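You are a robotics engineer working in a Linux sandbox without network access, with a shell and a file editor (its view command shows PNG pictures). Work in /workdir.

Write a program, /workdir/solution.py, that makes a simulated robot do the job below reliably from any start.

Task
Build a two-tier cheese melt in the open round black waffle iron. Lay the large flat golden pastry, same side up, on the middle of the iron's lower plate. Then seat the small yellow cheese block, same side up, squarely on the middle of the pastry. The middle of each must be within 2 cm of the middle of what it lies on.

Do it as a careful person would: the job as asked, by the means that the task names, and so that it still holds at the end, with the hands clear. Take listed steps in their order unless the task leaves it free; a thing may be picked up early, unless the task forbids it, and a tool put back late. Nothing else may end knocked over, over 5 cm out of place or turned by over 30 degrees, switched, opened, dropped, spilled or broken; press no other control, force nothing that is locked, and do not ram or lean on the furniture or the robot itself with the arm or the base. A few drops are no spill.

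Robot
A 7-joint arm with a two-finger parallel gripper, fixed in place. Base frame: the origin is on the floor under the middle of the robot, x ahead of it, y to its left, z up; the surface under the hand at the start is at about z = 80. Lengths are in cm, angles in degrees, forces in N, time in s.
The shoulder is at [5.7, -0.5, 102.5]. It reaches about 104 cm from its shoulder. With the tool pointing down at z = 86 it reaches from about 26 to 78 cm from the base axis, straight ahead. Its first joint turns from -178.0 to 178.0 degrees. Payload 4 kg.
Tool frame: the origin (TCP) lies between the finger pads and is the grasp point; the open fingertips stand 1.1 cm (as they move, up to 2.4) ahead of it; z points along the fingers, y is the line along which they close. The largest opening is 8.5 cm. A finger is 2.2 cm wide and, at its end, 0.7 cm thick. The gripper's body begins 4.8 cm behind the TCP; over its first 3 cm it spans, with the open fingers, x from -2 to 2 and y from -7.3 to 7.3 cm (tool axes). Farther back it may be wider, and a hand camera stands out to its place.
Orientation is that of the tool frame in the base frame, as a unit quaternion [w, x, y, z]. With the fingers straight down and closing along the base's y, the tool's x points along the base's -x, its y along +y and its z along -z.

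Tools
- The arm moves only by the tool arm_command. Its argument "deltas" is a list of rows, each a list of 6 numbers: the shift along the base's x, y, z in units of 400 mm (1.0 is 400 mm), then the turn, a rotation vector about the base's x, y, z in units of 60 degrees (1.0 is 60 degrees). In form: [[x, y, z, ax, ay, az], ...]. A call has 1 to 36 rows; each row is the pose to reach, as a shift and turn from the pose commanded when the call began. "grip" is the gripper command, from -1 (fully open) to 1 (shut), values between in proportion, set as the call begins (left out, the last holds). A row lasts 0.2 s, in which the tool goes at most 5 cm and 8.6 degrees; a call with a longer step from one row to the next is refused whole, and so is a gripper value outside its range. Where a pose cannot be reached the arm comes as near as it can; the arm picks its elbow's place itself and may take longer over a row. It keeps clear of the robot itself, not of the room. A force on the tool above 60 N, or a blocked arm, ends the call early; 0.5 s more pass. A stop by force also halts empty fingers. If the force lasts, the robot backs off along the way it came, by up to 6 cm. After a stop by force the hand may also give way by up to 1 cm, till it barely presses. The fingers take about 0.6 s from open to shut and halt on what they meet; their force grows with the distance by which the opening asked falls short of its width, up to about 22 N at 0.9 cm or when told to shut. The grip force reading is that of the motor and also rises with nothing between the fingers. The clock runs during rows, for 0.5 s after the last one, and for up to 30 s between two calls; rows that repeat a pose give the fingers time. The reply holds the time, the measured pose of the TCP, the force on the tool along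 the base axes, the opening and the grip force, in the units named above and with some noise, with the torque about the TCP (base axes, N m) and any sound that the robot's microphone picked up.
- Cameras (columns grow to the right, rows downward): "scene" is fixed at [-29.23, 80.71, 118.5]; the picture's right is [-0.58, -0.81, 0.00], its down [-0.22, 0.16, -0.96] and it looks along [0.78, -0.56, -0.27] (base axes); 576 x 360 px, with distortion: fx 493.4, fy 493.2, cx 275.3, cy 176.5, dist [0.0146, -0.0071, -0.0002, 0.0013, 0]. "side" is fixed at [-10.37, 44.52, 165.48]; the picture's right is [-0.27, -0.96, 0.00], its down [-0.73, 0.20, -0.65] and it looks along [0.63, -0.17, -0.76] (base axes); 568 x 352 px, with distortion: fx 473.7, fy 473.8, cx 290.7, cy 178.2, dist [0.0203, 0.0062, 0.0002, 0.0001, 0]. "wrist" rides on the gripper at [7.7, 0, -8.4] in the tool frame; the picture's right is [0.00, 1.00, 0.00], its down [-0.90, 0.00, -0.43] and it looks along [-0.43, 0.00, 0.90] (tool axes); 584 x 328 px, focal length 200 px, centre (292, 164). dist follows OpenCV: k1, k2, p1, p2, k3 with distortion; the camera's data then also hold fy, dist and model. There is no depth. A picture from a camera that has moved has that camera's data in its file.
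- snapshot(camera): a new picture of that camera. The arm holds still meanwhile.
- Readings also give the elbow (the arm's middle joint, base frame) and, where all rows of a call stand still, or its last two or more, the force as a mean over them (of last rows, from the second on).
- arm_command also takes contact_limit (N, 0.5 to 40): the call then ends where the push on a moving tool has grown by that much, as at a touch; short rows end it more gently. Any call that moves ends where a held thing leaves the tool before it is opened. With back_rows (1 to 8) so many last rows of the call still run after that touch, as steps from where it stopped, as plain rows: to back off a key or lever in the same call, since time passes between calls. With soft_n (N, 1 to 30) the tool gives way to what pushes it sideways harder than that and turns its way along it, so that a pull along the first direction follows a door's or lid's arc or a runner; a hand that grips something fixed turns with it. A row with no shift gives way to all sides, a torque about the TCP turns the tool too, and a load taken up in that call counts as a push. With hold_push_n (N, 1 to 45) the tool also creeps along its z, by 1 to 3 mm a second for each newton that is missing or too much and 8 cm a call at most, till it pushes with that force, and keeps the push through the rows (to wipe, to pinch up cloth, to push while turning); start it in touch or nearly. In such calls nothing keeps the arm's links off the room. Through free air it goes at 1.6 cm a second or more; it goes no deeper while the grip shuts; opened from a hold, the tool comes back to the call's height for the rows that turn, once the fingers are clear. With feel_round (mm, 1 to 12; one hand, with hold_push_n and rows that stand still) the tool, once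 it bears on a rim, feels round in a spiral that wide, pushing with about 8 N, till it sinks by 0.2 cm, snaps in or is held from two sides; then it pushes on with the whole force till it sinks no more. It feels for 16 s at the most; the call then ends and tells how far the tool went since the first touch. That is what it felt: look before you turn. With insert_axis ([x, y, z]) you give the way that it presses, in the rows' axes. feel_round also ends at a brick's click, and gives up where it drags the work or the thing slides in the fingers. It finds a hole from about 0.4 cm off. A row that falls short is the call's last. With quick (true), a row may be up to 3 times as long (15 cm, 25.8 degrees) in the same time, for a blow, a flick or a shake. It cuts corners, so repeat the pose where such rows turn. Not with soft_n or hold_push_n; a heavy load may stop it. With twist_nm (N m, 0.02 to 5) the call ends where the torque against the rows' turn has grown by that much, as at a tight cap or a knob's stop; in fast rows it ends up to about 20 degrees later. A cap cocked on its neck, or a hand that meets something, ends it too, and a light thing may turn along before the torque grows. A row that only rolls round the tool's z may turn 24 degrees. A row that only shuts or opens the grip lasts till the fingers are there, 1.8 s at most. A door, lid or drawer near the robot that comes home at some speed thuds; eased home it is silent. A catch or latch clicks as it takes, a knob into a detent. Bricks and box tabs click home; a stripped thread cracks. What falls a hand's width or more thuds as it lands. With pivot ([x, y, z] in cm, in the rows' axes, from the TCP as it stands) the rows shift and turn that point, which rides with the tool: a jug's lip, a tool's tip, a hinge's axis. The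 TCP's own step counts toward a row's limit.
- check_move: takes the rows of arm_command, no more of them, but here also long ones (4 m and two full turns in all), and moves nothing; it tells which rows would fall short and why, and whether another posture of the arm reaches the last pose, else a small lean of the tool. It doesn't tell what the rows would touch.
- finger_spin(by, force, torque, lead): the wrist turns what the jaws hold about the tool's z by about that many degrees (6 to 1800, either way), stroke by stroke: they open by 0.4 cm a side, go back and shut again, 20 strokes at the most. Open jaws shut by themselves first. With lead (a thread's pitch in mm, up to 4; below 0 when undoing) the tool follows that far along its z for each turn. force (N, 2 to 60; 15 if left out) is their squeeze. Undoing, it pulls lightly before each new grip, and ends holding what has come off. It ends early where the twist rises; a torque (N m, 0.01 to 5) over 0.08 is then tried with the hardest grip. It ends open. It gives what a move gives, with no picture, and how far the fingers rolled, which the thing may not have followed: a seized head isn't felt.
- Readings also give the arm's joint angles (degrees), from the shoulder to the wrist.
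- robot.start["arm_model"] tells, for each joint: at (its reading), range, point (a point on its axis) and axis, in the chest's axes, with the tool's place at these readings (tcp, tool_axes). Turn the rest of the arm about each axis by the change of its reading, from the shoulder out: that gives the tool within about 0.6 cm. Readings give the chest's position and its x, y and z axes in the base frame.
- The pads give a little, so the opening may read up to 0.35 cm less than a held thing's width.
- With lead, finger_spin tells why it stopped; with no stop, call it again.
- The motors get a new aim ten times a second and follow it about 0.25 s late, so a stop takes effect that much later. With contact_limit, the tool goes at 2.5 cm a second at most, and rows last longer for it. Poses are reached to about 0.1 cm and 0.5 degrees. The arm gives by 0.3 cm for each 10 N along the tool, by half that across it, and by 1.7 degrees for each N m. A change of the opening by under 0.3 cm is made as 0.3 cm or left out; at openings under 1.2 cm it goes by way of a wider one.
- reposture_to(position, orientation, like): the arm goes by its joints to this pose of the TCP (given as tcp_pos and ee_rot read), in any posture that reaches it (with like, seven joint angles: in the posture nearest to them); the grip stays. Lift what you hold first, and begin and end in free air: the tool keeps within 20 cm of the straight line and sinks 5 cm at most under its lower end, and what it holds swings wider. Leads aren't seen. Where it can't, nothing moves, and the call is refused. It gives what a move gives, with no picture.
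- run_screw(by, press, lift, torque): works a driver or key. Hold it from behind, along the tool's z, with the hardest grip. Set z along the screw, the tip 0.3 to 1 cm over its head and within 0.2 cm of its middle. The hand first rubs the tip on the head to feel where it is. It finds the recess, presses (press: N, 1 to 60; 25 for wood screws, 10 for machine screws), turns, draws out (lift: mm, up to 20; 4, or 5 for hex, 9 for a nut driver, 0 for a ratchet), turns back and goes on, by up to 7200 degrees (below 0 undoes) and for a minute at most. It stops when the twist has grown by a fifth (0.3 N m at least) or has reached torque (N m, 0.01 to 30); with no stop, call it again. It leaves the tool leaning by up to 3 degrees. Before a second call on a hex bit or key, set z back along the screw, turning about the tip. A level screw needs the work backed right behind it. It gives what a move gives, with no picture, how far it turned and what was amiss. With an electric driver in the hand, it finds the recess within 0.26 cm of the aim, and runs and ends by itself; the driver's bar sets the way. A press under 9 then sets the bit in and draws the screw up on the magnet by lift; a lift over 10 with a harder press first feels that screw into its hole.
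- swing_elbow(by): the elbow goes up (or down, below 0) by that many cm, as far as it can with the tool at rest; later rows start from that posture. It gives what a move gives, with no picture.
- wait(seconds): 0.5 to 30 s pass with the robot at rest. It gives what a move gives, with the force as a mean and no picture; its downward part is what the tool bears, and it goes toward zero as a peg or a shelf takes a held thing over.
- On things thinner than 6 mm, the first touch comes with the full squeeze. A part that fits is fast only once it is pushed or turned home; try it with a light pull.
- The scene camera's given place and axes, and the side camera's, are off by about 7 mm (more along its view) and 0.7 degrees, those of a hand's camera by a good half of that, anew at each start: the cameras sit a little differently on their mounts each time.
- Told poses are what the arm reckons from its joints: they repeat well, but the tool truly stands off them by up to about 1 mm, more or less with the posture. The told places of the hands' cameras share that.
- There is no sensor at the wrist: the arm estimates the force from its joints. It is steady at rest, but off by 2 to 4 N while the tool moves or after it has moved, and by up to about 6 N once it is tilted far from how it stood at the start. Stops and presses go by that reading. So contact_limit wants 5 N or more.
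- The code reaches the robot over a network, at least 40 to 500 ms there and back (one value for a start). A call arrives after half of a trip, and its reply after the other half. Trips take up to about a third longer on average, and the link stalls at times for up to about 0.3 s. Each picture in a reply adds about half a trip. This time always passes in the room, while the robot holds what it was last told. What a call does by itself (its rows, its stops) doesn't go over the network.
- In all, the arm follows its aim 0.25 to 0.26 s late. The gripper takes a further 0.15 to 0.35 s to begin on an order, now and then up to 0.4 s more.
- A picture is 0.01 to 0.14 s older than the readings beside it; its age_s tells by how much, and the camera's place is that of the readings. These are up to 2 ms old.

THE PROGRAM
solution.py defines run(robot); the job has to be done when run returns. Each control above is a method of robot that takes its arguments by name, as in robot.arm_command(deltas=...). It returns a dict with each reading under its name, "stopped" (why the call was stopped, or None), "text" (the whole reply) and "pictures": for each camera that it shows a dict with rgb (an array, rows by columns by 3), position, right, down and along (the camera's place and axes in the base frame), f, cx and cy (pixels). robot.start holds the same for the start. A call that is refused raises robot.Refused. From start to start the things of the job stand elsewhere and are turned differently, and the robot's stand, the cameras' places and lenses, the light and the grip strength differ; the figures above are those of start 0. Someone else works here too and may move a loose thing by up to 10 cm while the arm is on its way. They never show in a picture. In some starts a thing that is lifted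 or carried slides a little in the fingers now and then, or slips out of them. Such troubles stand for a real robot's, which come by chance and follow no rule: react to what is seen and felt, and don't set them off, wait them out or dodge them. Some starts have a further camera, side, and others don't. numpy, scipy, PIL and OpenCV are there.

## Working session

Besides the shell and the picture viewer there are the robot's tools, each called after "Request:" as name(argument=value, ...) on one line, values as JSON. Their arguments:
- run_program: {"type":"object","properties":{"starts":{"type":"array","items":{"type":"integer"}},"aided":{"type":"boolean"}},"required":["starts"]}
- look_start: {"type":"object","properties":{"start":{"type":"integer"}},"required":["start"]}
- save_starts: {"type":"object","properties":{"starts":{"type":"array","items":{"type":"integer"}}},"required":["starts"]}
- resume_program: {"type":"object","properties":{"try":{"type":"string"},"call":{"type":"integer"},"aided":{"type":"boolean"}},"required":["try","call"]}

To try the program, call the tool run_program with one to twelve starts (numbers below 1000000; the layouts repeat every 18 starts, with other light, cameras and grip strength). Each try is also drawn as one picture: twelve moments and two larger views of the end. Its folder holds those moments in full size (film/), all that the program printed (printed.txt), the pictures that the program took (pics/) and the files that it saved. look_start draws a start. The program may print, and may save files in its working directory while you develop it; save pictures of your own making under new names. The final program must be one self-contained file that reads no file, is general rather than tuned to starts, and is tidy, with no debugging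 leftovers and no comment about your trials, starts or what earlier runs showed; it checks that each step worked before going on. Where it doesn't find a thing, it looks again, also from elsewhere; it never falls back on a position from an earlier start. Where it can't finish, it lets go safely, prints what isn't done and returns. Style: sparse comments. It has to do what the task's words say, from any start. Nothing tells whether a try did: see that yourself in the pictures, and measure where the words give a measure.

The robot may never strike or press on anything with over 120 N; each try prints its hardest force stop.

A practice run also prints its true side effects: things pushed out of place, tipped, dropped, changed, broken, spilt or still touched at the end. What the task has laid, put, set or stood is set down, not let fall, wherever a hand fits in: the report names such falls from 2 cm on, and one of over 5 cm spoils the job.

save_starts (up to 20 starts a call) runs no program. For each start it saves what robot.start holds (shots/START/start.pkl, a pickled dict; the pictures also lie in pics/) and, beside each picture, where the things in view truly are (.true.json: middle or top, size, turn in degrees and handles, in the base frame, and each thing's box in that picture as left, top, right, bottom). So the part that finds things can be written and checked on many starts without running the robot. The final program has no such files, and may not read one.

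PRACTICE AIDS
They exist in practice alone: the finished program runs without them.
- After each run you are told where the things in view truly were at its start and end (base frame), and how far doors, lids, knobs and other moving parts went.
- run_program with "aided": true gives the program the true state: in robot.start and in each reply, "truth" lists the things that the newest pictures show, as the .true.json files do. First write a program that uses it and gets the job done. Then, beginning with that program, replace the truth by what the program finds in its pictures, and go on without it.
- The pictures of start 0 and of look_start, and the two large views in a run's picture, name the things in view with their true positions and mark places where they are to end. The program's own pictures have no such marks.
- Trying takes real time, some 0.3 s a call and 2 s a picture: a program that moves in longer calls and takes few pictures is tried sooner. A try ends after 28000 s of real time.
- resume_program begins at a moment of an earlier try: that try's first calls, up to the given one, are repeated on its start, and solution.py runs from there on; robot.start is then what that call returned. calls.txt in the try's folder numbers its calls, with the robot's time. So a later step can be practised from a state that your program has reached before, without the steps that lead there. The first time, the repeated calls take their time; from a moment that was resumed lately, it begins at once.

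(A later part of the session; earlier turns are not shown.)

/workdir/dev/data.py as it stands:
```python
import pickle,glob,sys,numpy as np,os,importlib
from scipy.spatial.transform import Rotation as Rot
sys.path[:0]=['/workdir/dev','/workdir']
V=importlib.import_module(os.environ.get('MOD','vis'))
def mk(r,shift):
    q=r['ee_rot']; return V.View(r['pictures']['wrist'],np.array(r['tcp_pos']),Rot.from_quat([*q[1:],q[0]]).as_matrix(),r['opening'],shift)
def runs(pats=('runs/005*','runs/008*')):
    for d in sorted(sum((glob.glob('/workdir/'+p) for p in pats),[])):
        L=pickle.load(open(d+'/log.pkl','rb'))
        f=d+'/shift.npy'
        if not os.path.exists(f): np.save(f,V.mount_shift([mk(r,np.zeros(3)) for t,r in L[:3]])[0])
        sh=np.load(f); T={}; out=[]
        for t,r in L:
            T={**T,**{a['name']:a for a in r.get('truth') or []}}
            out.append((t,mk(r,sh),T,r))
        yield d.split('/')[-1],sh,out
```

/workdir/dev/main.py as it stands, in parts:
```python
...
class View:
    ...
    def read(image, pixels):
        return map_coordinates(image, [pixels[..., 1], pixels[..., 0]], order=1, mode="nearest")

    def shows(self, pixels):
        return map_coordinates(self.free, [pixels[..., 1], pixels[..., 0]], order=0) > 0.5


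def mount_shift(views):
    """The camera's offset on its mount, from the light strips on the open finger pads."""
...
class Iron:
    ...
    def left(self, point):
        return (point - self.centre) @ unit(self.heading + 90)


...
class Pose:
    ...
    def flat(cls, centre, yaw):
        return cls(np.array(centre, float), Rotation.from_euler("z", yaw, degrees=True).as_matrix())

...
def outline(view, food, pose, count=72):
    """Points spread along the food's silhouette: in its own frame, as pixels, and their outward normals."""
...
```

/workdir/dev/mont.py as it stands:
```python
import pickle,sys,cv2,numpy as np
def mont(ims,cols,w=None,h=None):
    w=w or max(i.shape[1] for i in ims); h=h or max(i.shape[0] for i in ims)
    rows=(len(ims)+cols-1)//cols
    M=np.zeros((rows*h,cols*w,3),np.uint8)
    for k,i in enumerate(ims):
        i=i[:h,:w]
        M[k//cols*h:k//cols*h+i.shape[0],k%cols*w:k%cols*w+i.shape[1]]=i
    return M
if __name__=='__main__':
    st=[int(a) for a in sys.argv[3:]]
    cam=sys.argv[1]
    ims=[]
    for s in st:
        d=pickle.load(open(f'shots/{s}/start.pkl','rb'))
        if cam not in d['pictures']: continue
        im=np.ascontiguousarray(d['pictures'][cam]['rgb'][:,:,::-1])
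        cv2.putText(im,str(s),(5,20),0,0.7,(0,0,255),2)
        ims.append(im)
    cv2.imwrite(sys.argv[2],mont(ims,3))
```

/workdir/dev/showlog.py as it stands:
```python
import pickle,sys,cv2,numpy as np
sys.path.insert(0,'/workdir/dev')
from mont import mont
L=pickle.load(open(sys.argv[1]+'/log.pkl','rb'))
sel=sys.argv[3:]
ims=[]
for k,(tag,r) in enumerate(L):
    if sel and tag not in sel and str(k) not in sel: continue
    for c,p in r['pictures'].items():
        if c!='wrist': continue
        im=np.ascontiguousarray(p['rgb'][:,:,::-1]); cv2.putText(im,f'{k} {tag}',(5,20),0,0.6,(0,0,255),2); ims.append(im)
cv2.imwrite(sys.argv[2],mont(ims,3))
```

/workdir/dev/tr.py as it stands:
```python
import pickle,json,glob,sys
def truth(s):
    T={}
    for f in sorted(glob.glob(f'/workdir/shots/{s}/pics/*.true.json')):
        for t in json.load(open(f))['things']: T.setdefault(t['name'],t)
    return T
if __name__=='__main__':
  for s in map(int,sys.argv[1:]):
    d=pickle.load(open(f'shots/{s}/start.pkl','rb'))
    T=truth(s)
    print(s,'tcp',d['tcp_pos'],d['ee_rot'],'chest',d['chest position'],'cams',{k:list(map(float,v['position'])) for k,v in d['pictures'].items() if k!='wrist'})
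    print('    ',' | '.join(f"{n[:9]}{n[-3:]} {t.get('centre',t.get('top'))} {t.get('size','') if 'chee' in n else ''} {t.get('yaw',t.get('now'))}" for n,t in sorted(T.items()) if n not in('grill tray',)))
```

```bash
cd /workdir; cat > dev/lg.sh <<'EOF'
#!/bin/bash
cut -c1-175 /workdir/runs/$1/log.txt | sed -E 's/np.float(64|32)//g; s/stopped in row ([0-9]+): the held thing left.*/LEFT\1/; s/stopped in row ([0-9]+): the force on.*/TOUCH\1/; s/Stance\(tcp=array//; s/([0-9]\.[0-9]{2})[0-9]+/\1/g' | sed -n "${2:-1},${3:-400}p"
EOF
chmod +x dev/lg.sh; dev/lg.sh 012_start39; dev/lg.sh 012_start48 1 12; dev/lg.sh 012_start42 | grep -E 'spot|mount|pic'; python3 dev/showlog.py runs/012_start39 /tmp/a.png 0 1 2 3 4 5; python3 dev/showlog.py runs/012_start48 /tmp/b.png 0 1 2 ;  python3 dev/showlog.py runs/012_start42 /tmp/c.png 1 2 9 10 11 12;python3 -c "
import cv2,numpy as np
cv2.imwrite('/tmp/a.png',np.vstack([cv2.imread(f'/tmp/{k}.png') for k in 'abc']))"
```

```text
survey 1.1 [-0.73, 37.65, 111.7] F [0.1, 1.0, -2.7] o 8.51 0.1 j7 79.2  REACH
  pic 1 survey
    mount_shift (array([-0.26,  0.28,  0.1 ]), (0.95))
    spot pastry [37.06 40.23 81.1 ] yaw 174.8 tilt 0 fit 0.91
    spot cheese block [34.46 39.88 83.85] yaw 168.2 tilt 0 fit 0.94
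survey 4.6 [-0.74, 37.64, 111.73] F [1.5, 0.4, -1.6] o 8.51 0.0 j7 79.2  REACH
  pic 2 survey
survey 6.3 [-0.74, 37.64, 111.72] F [1.5, 0.3, -1.6] o 8.51 0.0 j7 79.2  REACH
  pic 3 survey
survey 8.1 [-0.74, 37.64, 111.72] F [1.5, 0.4, -1.6] o 8.51 0.0 j7 79.2  REACH
  pic 4 survey
survey 9.9 [-0.74, 37.64, 111.72] F [1.5, 0.4, -1.6] o 8.51 0.1 j7 79.2  REACH
  pic 5 survey
survey 11.7 [-0.74, 37.64, 111.72] F [1.5, 0.4, -1.6] o 8.51 0.0 j7 79.2  REACH
  pic 6 survey
survey 13.4 [-0.74, 37.64, 111.72] F [1.5, 0.5, -1.7] o 8.51 0.1 j7 79.2  REACH
  pic 7 survey
survey 15.2 [-0.74, 37.64, 111.72] F [1.5, 0.4, -1.7] o 8.51 0.1 j7 79.2  REACH
  pic 8 survey
grip 17.5 [-0.74, 37.64, 111.72] F [1.5, 0.4, -1.6] o 8.51 0.3 j7 79.2  
survey 0.8 [-2.62, 37.53, 110.48] F [-0.4, -0.7, -0.1] o 8.53 0.0 j7 74.3  REACH
  pic 1 survey
    mount_shift (array([ 0.13,  0.09, -0.43]), (0.97))
    spot pastry [34.89 41.8  81.1 ] yaw -7.3 tilt 0 fit 0.76
    spot cheese block [32.79 41.31 83.85] yaw 149.4 tilt 0 fit 0.96
survey 3.8 [-2.62, 37.54, 110.46] F [-0.4, -0.8, -0.1] o 8.53 0.1 j7 74.3  REACH
  pic 2 survey
survey 5.1 [-2.62, 37.54, 110.46] F [-0.4, -0.7, -0.1] o 8.53 0.2 j7 74.3  REACH
  pic 3 survey
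survey 6.3 [-2.62, 37.54, 110.46] F [-0.3, -0.8, -0.1] o 8.53 0.1 j7 74.3  REACH
  pic 4 survey
survey 7.5 [-2.62, 37.54, 110.46] F [-0.3, -0.8, -0.1] o 8.53 0.1 j7 74.3  REACH
  pic 1 survey
    mount_shift (array([ 0.35, -0.16, -0.57]), (0.92))
    spot pastry [44.46 69.21 81.1 ] yaw 87.7 tilt 0 fit 0.97
    spot cheese block None
  pic 2 find_iron
    spot_pail [65.99 46.9  80.  ]
  pic 3 aim
    spot pastry [44.77 69.2  81.1 ] yaw 90.0 tilt 0 fit 0.95
  pic 4 descend
    spot pastry None
  pic 5 aim
    spot pastry [45.77 62.65 81.1 ] yaw 91.4 tilt 0 fit 0.95
  pic 6 aim
    spot pastry [45.8  62.53 81.1 ] yaw 91.1 tilt 0 fit 0.94
  pic 7 descend
    spot pastry [45.8  62.53 81.1 ] yaw 91.5 tilt 0 fit 0.93
  pic 8 descend
    spot pastry [45.81 62.48 81.09] yaw 91.8 tilt 0 fit 0.88
  pic 9 deliver
  pic 10 deliver
  pic 11 inspect
    spot pastry [63.79 26.51 85.2 ] yaw 2.4 tilt 0 fit 0.97
    spot cheese block None
    spot cheese block None
  pic 12 survey
    spot cheese block [63.93 41.14 81.75] yaw 16.8 tilt 0 fit 0.69
  pic 13 aim
    spot cheese block None
    spot cheese block None
  pic 14 survey
    spot cheese block None
  pic 15 survey
    spot cheese block [34.95 39.92 81.75] yaw 150.6 tilt 0 fit 0.96
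  pic 16 aim
    spot cheese block None
    spot cheese block None
  pic 17 survey
    spot cheese block None
  pic 18 survey
    spot cheese block None
  pic 19 survey
    spot cheese block None
  pic 20 survey
    spot cheese block None
  pic 21 survey
    spot cheese block None
  pic 22 survey
    spot cheese block None
  pic 23 survey
    spot cheese block None
    spot cheese block None
```

View /tmp/a.png

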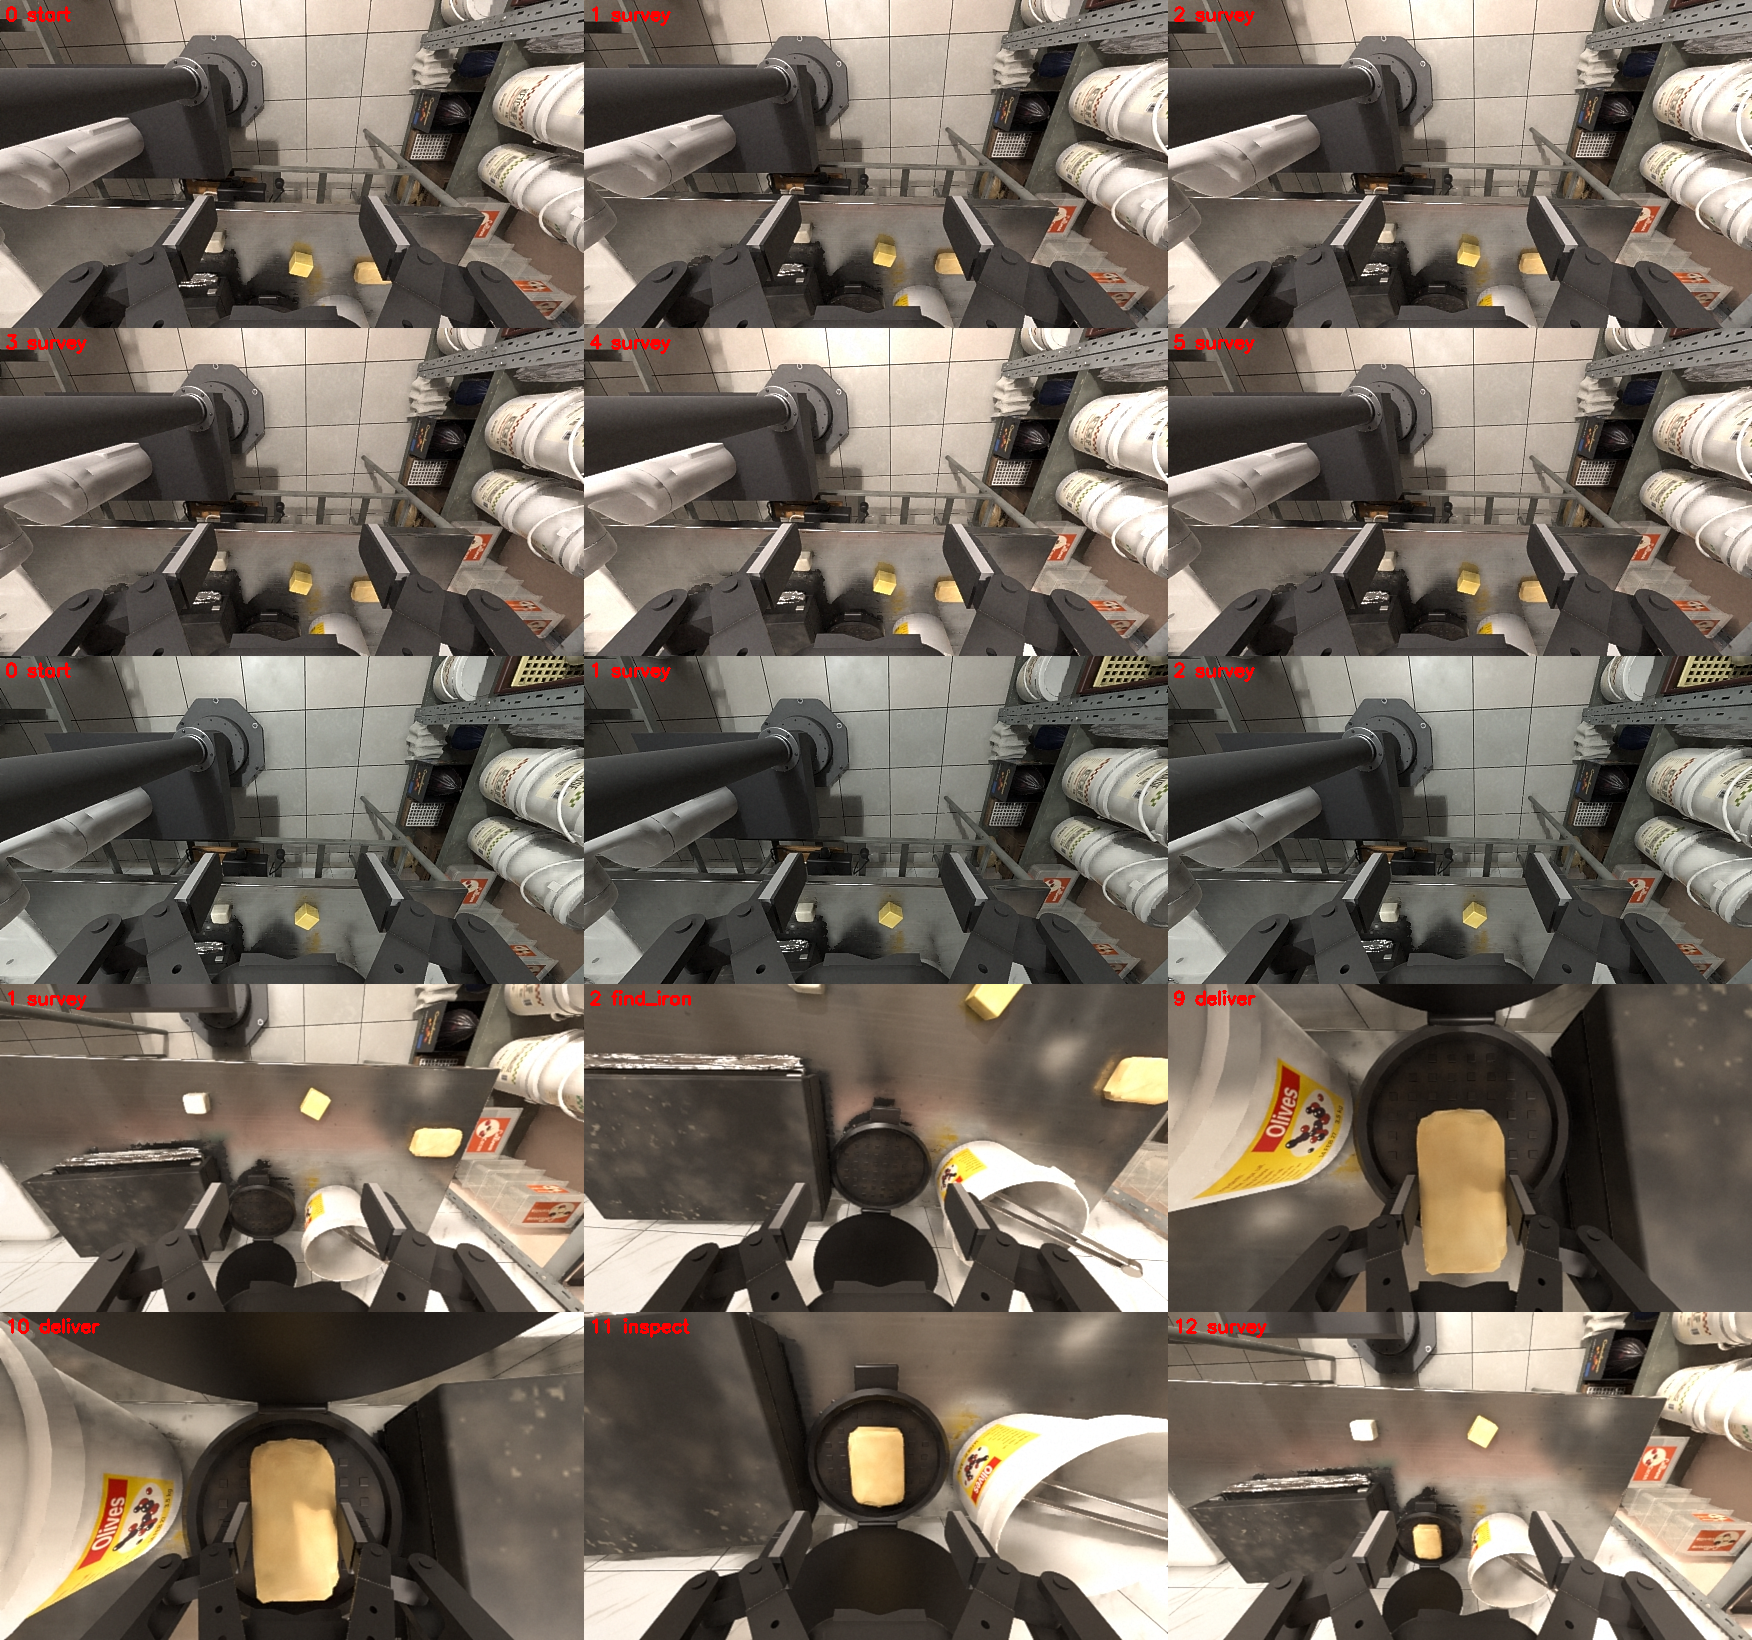

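```bash
cd /workdir/dev; cat > load.py <<'EOF'
import os; os.environ['MOD']='main'
from data import *
import re
def load(name):
    L=pickle.load(open(f'/workdir/runs/{name}/log.pkl','rb'))
    f=f'/workdir/runs/{name}/shift.npy'
    if not os.path.exists(f): np.save(f,V.mount_shift([mk(r,np.zeros(3)) for t,r in L[:2]])[0])
    sh=np.load(f)
    return [(t,mk(r,sh),r) for t,r in L]
EOF
python3 - <<'EOF'
from load import *
np.set_printoptions(precision=2,suppress=True)
for k,(t,v,r) in enumerate(load('012_start42')):
    for nm,c,yaw in(('c',[35.1,39.7,81.75],152),('w',[35,14,81.5],-90)):
        pose=V.Pose.flat(c,yaw); px=V.outline(v,V.CHEESE,pose)[1]; m=px.mean(0); b=m+.7*(px-m)
        if v.shows(b).mean()<.8: continue
        rgb=r['pictures']['wrist']['rgb'].astype(float)
        print(k,t,nm,[np.median(v.read(rgb[...,i],b)).round() for i in range(3)],'y',np.percentile(v.read(v.yellow,b),(15,50,85)),'l',np.percentile(v.read(v.lemon,b),(15,50,85)))
EOF
cd ..; dev/lg.sh 012_start42 55 75; python3 dev/tr.py $(seq 0 35) | grep tcp | cut -c1-45 | paste - - -
```

```text
0 start c [np.float64(255.0), np.float64(254.0), np.float64(189.0)] y [0.07 0.1  0.2 ] l [-0.01  0.03  0.13]
0 start w [np.float64(255.0), np.float64(254.0), np.float64(242.0)] y [-0.14 -0.11  0.09] l [-0.2  -0.17  0.05]
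1 survey c [np.float64(255.0), np.float64(255.0), np.float64(178.0)] y [0.11 0.15 0.17] l [0.04 0.08 0.11]
1 survey w [np.float64(253.0), np.float64(249.0), np.float64(236.0)] y [-0.12 -0.09  0.08] l [-0.18 -0.14  0.04]
12 survey c [np.float64(255.0), np.float64(255.0), np.float64(194.0)] y [0.03 0.07 0.11] l [-0.04 -0.    0.03]
12 survey w [np.float64(255.0), np.float64(255.0), np.float64(250.0)] y [-0.15 -0.14  0.07] l [-0.22 -0.21  0.05]
13 aim c [np.float64(255.0), np.float64(252.0), np.float64(181.0)] y [0.07 0.11 0.13] l [-0.01  0.05  0.07]
14 survey c [np.float64(255.0), np.float64(255.0), np.float64(186.0)] y [0.07 0.11 0.14] l [-0.    0.04  0.07]
14 survey w [np.float64(255.0), np.float64(252.0), np.float64(241.0)] y [-0.13 -0.11  0.08] l [-0.2  -0.17  0.05]
15 survey c [np.float64(255.0), np.float64(239.0), np.float64(138.0)] y [0.29 0.36 0.4 ] l [0.25 0.32 0.34]
15 survey w [np.float64(255.0), np.float64(252.0), np.float64(227.0)] y [-0.13 -0.05 -0.  ] l [-0.2  -0.11 -0.04]
16 aim c [np.float64(254.0), np.float64(255.0), np.float64(181.0)] y [0.08 0.13 0.2 ] l [0.01 0.06 0.15]
16 aim w [np.float64(253.0), np.float64(246.0), np.float64(235.0)] y [-0.14 -0.1   0.11] l [-0.21 -0.16  0.05]
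17 survey c [np.float64(255.0), np.float64(255.0), np.float64(181.0)] y [0.09 0.13 0.17] l [0.02 0.06 0.1 ]
17 survey w [np.float64(254.0), np.float64(248.0), np.float64(237.0)] y [-0.12 -0.09  0.07] l [-0.18 -0.15  0.05]
18 survey c [np.float64(254.0), np.float64(231.0), np.float64(134.0)] y [0.31 0.37 0.41] l [0.29 0.32 0.38]
18 survey w [np.float64(255.0), np.float64(246.0), np.float64(218.0)] y [-0.12 -0.02  0.01] l [-0.19 -0.07 -0.01]
19 survey c [np.float64(254.0), np.float64(254.0), np.float64(195.0)] y [0.03 0.07 0.17] l [-0.04 -0.01  0.11]
19 survey w [np.float64(255.0), np.float64(252.0), np.float64(237.0)] y [-0.13 -0.1   0.09] l [-0.2  -0.17  0.03]
20 survey c [np.float64(255.0), np.float64(255.0), np.float64(168.0)] y [0.13 0.19 0.21] l [0.05 0.11 0.13]
20 survey w [np.float64(255.0), np.float64(254.0), np.float64(239.0)] y [-0.16 -0.1   0.1 ] l [-0.24 -0.17  0.06]
21 survey c [np.float64(255.0), np.float64(253.0), np.float64(173.0)] y [0.14 0.18 0.35] l [0.07 0.12 0.3 ]
21 survey w [np.float64(254.0), np.float64(248.0), np.float64(224.0)] y [-0.12 -0.07  0.01] l [-0.18 -0.11 -0.01]
22 survey w [np.float64(255.0), np.float64(254.0), np.float64(244.0)] y [-0.16 -0.11  0.01] l [-0.23 -0.18 -0.  ]
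lower 50.2 [63.08, 26.52, 87.01] F [-0.2, -0.7, 0.5] o 5.68 5.3 j7 9.1 TOUCH9
grip 52.2 [63.11, 26.52, 87.05] F [0.1, -1.2, -0.3] o 8.52 0.0 j7 9.9  
withdraw 54.1 [63.06, 26.51, 98.07] F [1.5, -0.6, -2.4] o 8.52 0.0 j7 2.3  
travel 61.5 [41.63, 26.6, 100.05] F [0.3, -0.3, -0.2] o 8.52 0.0 j7 90.8  
travel 65.3 [61.53, 26.42, 100.0] F [-1.1, -1.0, 0.2] o 8.52 0.1 j7 149.7  
  pic 11 inspect
    refine_iron Iron(centre=array([63.45, 26.56, 84.1 ]), heading=(-0.5))
    spot pastry [63.79 26.51 85.2 ] yaw 2.4 tilt 0 fit 0.97
    spot cheese block None
    spot cheese block None
travel 69.2 [32.98, 35.08, 116.09] F [-1.1, -0.7, 0.8] o 8.52 0.1 j7 122.2  
  pic 12 survey
    spot cheese block [63.93 41.14 81.75] yaw 16.8 tilt 0 fit 0.69
    choose_grasp ([62.8 , 40.8 , 82.88]), yaw=(-163.19), lean=46)
travel 75.5 [40.96, 40.55, 95.74] F [0.8, -0.8, 0.0] o 8.52 0.0 j7 -17.5  REACH
  pic 13 aim
    spot cheese block None
    spot cheese block None
travel 82.0 [32.98, 34.9, 115.91] F [1.1, -0.9, -1.7] o 8.52 0.0 j7 120.4  
  pic 14 survey
    spot cheese block None
0 tcp [47.59, 9.7, 104.3] [0.0, 0.0, 1.0, 0.0	1 tcp [-4.1, 37.35, 106.5] [0.0, 0.0, 1.0, 0.	2 tcp [30.11, 34.77, 105.42] [0.001, -0.001, 
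3 tcp [11.06, 44.67, 103.19] [0.0, -0.002, 1.	4 tcp [29.58, 35.57, 110.94] [0.0, 0.001, 1.0	5 tcp [47.28, 19.89, 112.76] [0.0, 0.001, 1.0
6 tcp [17.5, 42.55, 103.55] [0.0, 0.0, 1.0, 0	7 tcp [29.42, 23.5, 112.07] [0.0, 0.0, 1.0, 0	8 tcp [45.04, 1.73, 105.32] [0.001, 0.0, 1.0,
9 tcp [15.72, 44.49, 105.49] [0.0, 0.0, 1.0, 	10 tcp [16.97, 42.78, 103.79] [0.001, 0.001, 	11 tcp [9.74, 44.33, 104.05] [0.0, 0.001, 1.0
12 tcp [45.81, 4.58, 109.33] [0.001, 0.0, 1.0	13 tcp [45.05, 9.13, 111.36] [-0.001, 0.0, 1.	14 tcp [0.18, 37.61, 113.27] [-0.001, 0.0, 1.
15 tcp [43.67, 14.56, 111.12] [0.001, 0.001, 	16 tcp [14.03, 43.8, 105.35] [0.0, 0.0, 1.0, 	17 tcp [10.93, 35.94, 111.6] [0.0, -0.001, 1.
18 tcp [15.18, 34.39, 112.65] [-0.001, 0.001,	19 tcp [8.64, 45.15, 104.55] [0.0, 0.0, 1.0, 	20 tcp [10.66, 36.06, 108.47] [0.0, 0.0, 1.0,
21 tcp [33.51, 17.19, 113.44] [0.0, 0.001, 1.	22 tcp [39.9, 21.63, 109.5] [0.0, 0.001, 1.0,	23 tcp [8.8, 36.61, 110.96] [0.0, 0.0, 1.0, 0
24 tcp [0.32, 37.63, 111.4] [0.0, 0.0, 1.0, 0	25 tcp [16.83, 42.74, 103.98] [0.0, 0.0, 1.0,	26 tcp [18.09, 42.29, 108.31] [0.0, 0.001, 1.
27 tcp [30.66, 33.56, 112.22] [0.0, 0.0, 1.0,	28 tcp [23.94, 39.29, 108.07] [0.0, 0.002, 1.	29 tcp [47.65, 20.79, 103.51] [0.0, -0.001, 1
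30 tcp [41.94, 18.93, 108.7] [0.001, 0.0, 1.0	31 tcp [27.99, 25.16, 111.18] [0.0, 0.0, 1.0,	32 tcp [44.44, 11.7, 103.1] [0.001, 0.0, 1.0,
33 tcp [45.18, 8.54, 108.25] [0.0, 0.0, 1.0, 	34 tcp [21.1, 31.15, 110.11] [0.0, 0.0, 1.0, 	35 tcp [36.15, 10.32, 113.94] [-0.001, -0.002
```

```bash
cd /workdir; dev/lg.sh 012_start37 8 95
```

```text
    refine_iron Iron(centre=array([63.73, 26.4 , 84.1 ]), heading=(0.0))
    spot_pail [66.23 46.9  80.  ]
    choose_grasp ([33.18, 69.78, 82.35]), yaw=(-91.23), lean=30)
travel 12.7 [33.3, 69.68, 93.47] F [-1.4, 0.0, -2.3] o 8.51 0.1 j7 44.7  
  pic 3 aim
    spot pastry [32.99 70.88 81.1 ] yaw 90.1 tilt 0 fit 0.93
    choose_grasp ([32.99, 70.15, 82.35]), yaw=(-89.85), lean=30)
grip 15.3 [33.14, 69.79, 93.48] F [-1.1, 0.2, -2.6] o 8.51 0.0 j7 44.5  
descend 18.8 [32.96, 70.1, 87.27] F [-0.4, 1.1, -2.9] o 8.51 0.1 j7 51.0  
  pic 4 descend
    spot pastry [33.06 70.96 81.1 ] yaw 88.5 tilt 0 fit 0.89
descend 22.2 [33.07, 70.25, 82.35] F [-0.6, 2.2, -1.2] o 8.51 0.1 j7 51.6  
  pic 5 descend
    spot pastry [33.   70.99 81.1 ] yaw 89.0 tilt 0 fit 0.83
grip 24.3 [33.08, 70.25, 82.44] F [-0.1, 2.3, -1.1] o 6.55 0.8 j7 51.7  
grip 26.1 [33.08, 70.22, 82.34] F [-3.2, 2.1, -2.8] o 6.25 5.4 j7 51.8 LEFT3
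grip 27.8 [33.08, 70.2, 82.32] F [-2.4, 0.4, -2.2] o 5.85 8.6 j7 51.9 LEFT3
carry 29.2 [33.07, 70.17, 83.82] F [-0.4, 1.3, -3.2] o 5.62 1.0 j7 50.5 LEFT3
rest 30.4 [33.08, 70.17, 83.82] F [-0.5, 0.9, -3.3] o 5.62 1.0 j7 50.5  
rest 31.6 [33.08, 70.17, 83.82] F [-0.5, 1.0, -3.2] o 5.62 1.8 j7 50.5  
rest 32.8 [33.08, 70.17, 83.82] F [-0.4, 1.0, -3.2] o 5.62 1.6 j7 50.5  
rest 34.0 [33.08, 70.17, 83.82] F [-0.5, 1.0, -3.2] o 5.62 0.8 j7 50.5  
grip 35.6 [33.08, 70.16, 83.87] F [-1.2, 1.0, -2.6] o 5.33 3.3 j7 50.5  
rest 36.8 [33.08, 70.16, 83.87] F [-1.1, 1.0, -2.5] o 5.33 3.5 j7 50.5  
rest 38.0 [33.08, 70.16, 83.87] F [-1.0, 1.1, -2.4] o 5.33 3.1 j7 50.5  
grip 39.7 [33.07, 70.15, 83.87] F [-1.1, 0.9, -3.3] o 5.11 4.3 j7 50.5  
rest 40.9 [33.07, 70.15, 83.87] F [-1.3, 0.7, -3.5] o 5.11 5.1 j7 50.5  
rest 42.1 [33.07, 70.15, 83.87] F [-1.3, 0.8, -3.6] o 5.11 4.7 j7 50.5  
carry 43.0 [33.05, 70.24, 83.88] F [-0.7, 0.7, -2.0] o 5.11 4.2 j7 50.4  
rest 44.2 [33.05, 70.24, 83.87] F [-0.6, 1.3, -1.3] o 5.11 5.3 j7 50.4  
rest 45.4 [33.05, 70.24, 83.87] F [-0.5, 1.3, -1.2] o 5.11 4.9 j7 50.4  
carry 46.5 [33.08, 70.21, 87.5] F [-2.8, 1.3, -4.0] o 5.11 4.5 j7 47.7  
rest 47.7 [33.09, 70.22, 87.51] F [-2.6, 0.8, -4.1] o 5.11 4.1 j7 47.7  
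rest 48.9 [33.09, 70.22, 87.51] F [-2.6, 0.8, -4.2] o 5.11 3.9 j7 47.7  
carry 52.6 [42.68, 26.31, 87.64] F [0.2, 2.0, -2.2] o 5.11 4.5 j7 -3.0  
rest 53.9 [42.67, 26.37, 87.62] F [-0.2, 2.0, -3.0] o 5.11 4.5 j7 -3.2  
rest 55.1 [42.67, 26.37, 87.63] F [0.0, 2.0, -3.0] o 5.11 4.9 j7 -3.2  
carry 56.2 [44.79, 26.4, 89.9] F [0.2, 0.7, -1.3] o 5.11 4.4 j7 -4.1  
rest 57.4 [44.8, 26.4, 89.87] F [0.2, 0.7, -1.4] o 5.11 4.4 j7 -4.1  
rest 58.6 [44.8, 26.4, 89.88] F [0.1, 0.8, -1.3] o 5.11 4.3 j7 -4.1  
carry 59.9 [50.9, 26.41, 89.76] F [-0.7, 0.8, -1.1] o 4.88 0.1 j7 1.5 LEFT3
rest 61.1 [50.91, 26.4, 89.81] F [-0.3, 0.8, -1.4] o 4.88 0.0 j7 1.6  
rest 62.3 [50.91, 26.4, 89.8] F [-0.4, 0.8, -1.3] o 4.88 0.1 j7 1.6  
grip 64.0 [50.91, 26.4, 89.8] F [-0.3, 0.8, -1.3] o 8.47 0.0 j7 1.6  
withdraw 65.9 [50.83, 26.4, 99.99] F [0.8, 2.6, 0.1] o 8.47 0.0 j7 -6.1  
  pic 6 transfer
    spot pastry [45.29 26.33 81.1 ] yaw -179.0 tilt 0 fit 0.95
    choose_grasp ([45.29, 26.33, 82.06]), yaw=(-178.98), lean=0)
travel 68.1 [45.33, 26.38, 93.13] F [-0.3, 0.8, -1.4] o 8.47 0.0 j7 -0.6  
  pic 7 aim
    spot pastry [45.32 26.29 81.1 ] yaw 0.8 tilt 0 fit 0.92
    choose_grasp ([45.32, 26.29, 82.06]), yaw=(-179.22), lean=0)
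grip 70.1 [45.35, 26.34, 93.13] F [-0.6, 1.2, -1.3] o 8.47 0.0 j7 -0.5  
descend 73.7 [45.31, 26.24, 86.92] F [-0.8, 0.9, -0.8] o 8.47 0.1 j7 3.5  
  pic 8 descend
    spot pastry [45.22 26.43 81.1 ] yaw -1.8 tilt 0 fit 0.86
descend 77.0 [45.22, 26.44, 82.15] F [-1.2, 1.1, -1.0] o 8.47 0.1 j7 4.2  
  pic 9 descend
    spot pastry [45.52 26.44 81.09] yaw -3.2 tilt 0 fit 0.65
grip 79.1 [45.22, 26.44, 82.17] F [-0.8, 2.3, -0.6] o 6.47 0.0 j7 4.2  
grip 81.2 [45.21, 26.43, 82.1] F [-1.4, 2.2, -1.1] o 6.1 1.2 j7 4.2 LEFT3
grip 83.4 [45.22, 26.43, 82.05] F [-0.9, 3.4, 0.3] o 5.77 2.1 j7 4.1 LEFT3
rest 84.6 [45.22, 26.43, 82.07] F [-0.9, 2.7, 0.3] o 6.03 7.6 j7 4.1  
rest 85.8 [45.21, 26.45, 82.06] F [-1.5, 3.6, -0.1] o 5.62 0.7 j7 4.0  
grip 88.0 [45.21, 26.45, 82.08] F [-1.2, 1.3, 1.1] o 5.48 4.3 j7 3.9 LEFT3
rest 89.2 [45.21, 26.44, 82.09] F [-1.6, 1.1, 0.8] o 5.44 4.0 j7 3.9  
rest 90.4 [45.21, 26.44, 82.09] F [-1.5, 0.9, 0.9] o 5.44 4.2 j7 3.9  
carry 91.8 [45.2, 26.48, 83.57] F [-1.8, 0.8, -2.3] o 5.44 4.1 j7 2.7  
rest 93.0 [45.22, 26.45, 83.57] F [-1.8, 0.8, -2.2] o 5.44 3.5 j7 2.7  
rest 94.2 [45.22, 26.45, 83.57] F [-1.8, 0.8, -2.3] o 5.44 3.6 j7 2.7  
rest 95.4 [45.22, 26.45, 83.57] F [-1.6, 0.8, -2.2] o 5.44 3.8 j7 2.7  
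rest 96.6 [45.21, 26.45, 83.57] F [-1.7, 0.6, -2.3] o 5.44 4.4 j7 2.7  
grip 98.2 [45.22, 26.45, 83.53] F [-1.7, 0.7, -2.4] o 5.14 7.2 j7 2.8  
carry 99.3 [45.14, 26.48, 87.49] F [-1.0, 1.1, -0.4] o 5.14 7.2 j7 -0.4  
carry 100.5 [41.77, 26.43, 87.32] F [-1.4, 0.9, -2.6] o 5.14 7.0 j7 -0.8  
carry 106.0 [42.67, 26.37, 87.44] F [-1.0, 1.4, -2.5] o 5.14 7.1 j7 138.9  
carry 107.1 [42.71, 26.48, 87.33] F [-1.6, 2.0, -1.7] o 5.14 6.5 j7 151.4  
carry 108.2 [44.78, 26.25, 89.68] F [-0.1, 1.7, -0.9] o 5.14 6.7 j7 152.2  
carry 110.2 [58.98, 26.47, 89.58] F [-0.1, 1.5, -2.5] o 5.14 6.9 j7 158.9  
  pic 10 deliver
    held_pose [59.08 26.45 87.99] yaw -179.0 tilt 5 fit 0.90
    refine_iron Iron(centre=array([63.53, 26.44, 84.1 ]), heading=(0.0))
    target (array([63.53, 26.44, 84.1 ]), (0.0))
carry 111.7 [63.47, 26.45, 89.61] F [-0.4, 1.9, -0.2] o 5.14 6.9 j7 159.8  
  pic 11 deliver
    held_pose [63.59 26.36 87.99] yaw -179.9 tilt 5 fit 0.89
    refine_iron Iron(centre=array([63.53, 26.4 , 84.1 ]), heading=(0.0))
    target (array([63.53, 26.4 , 84.1 ]), (0.0))
```

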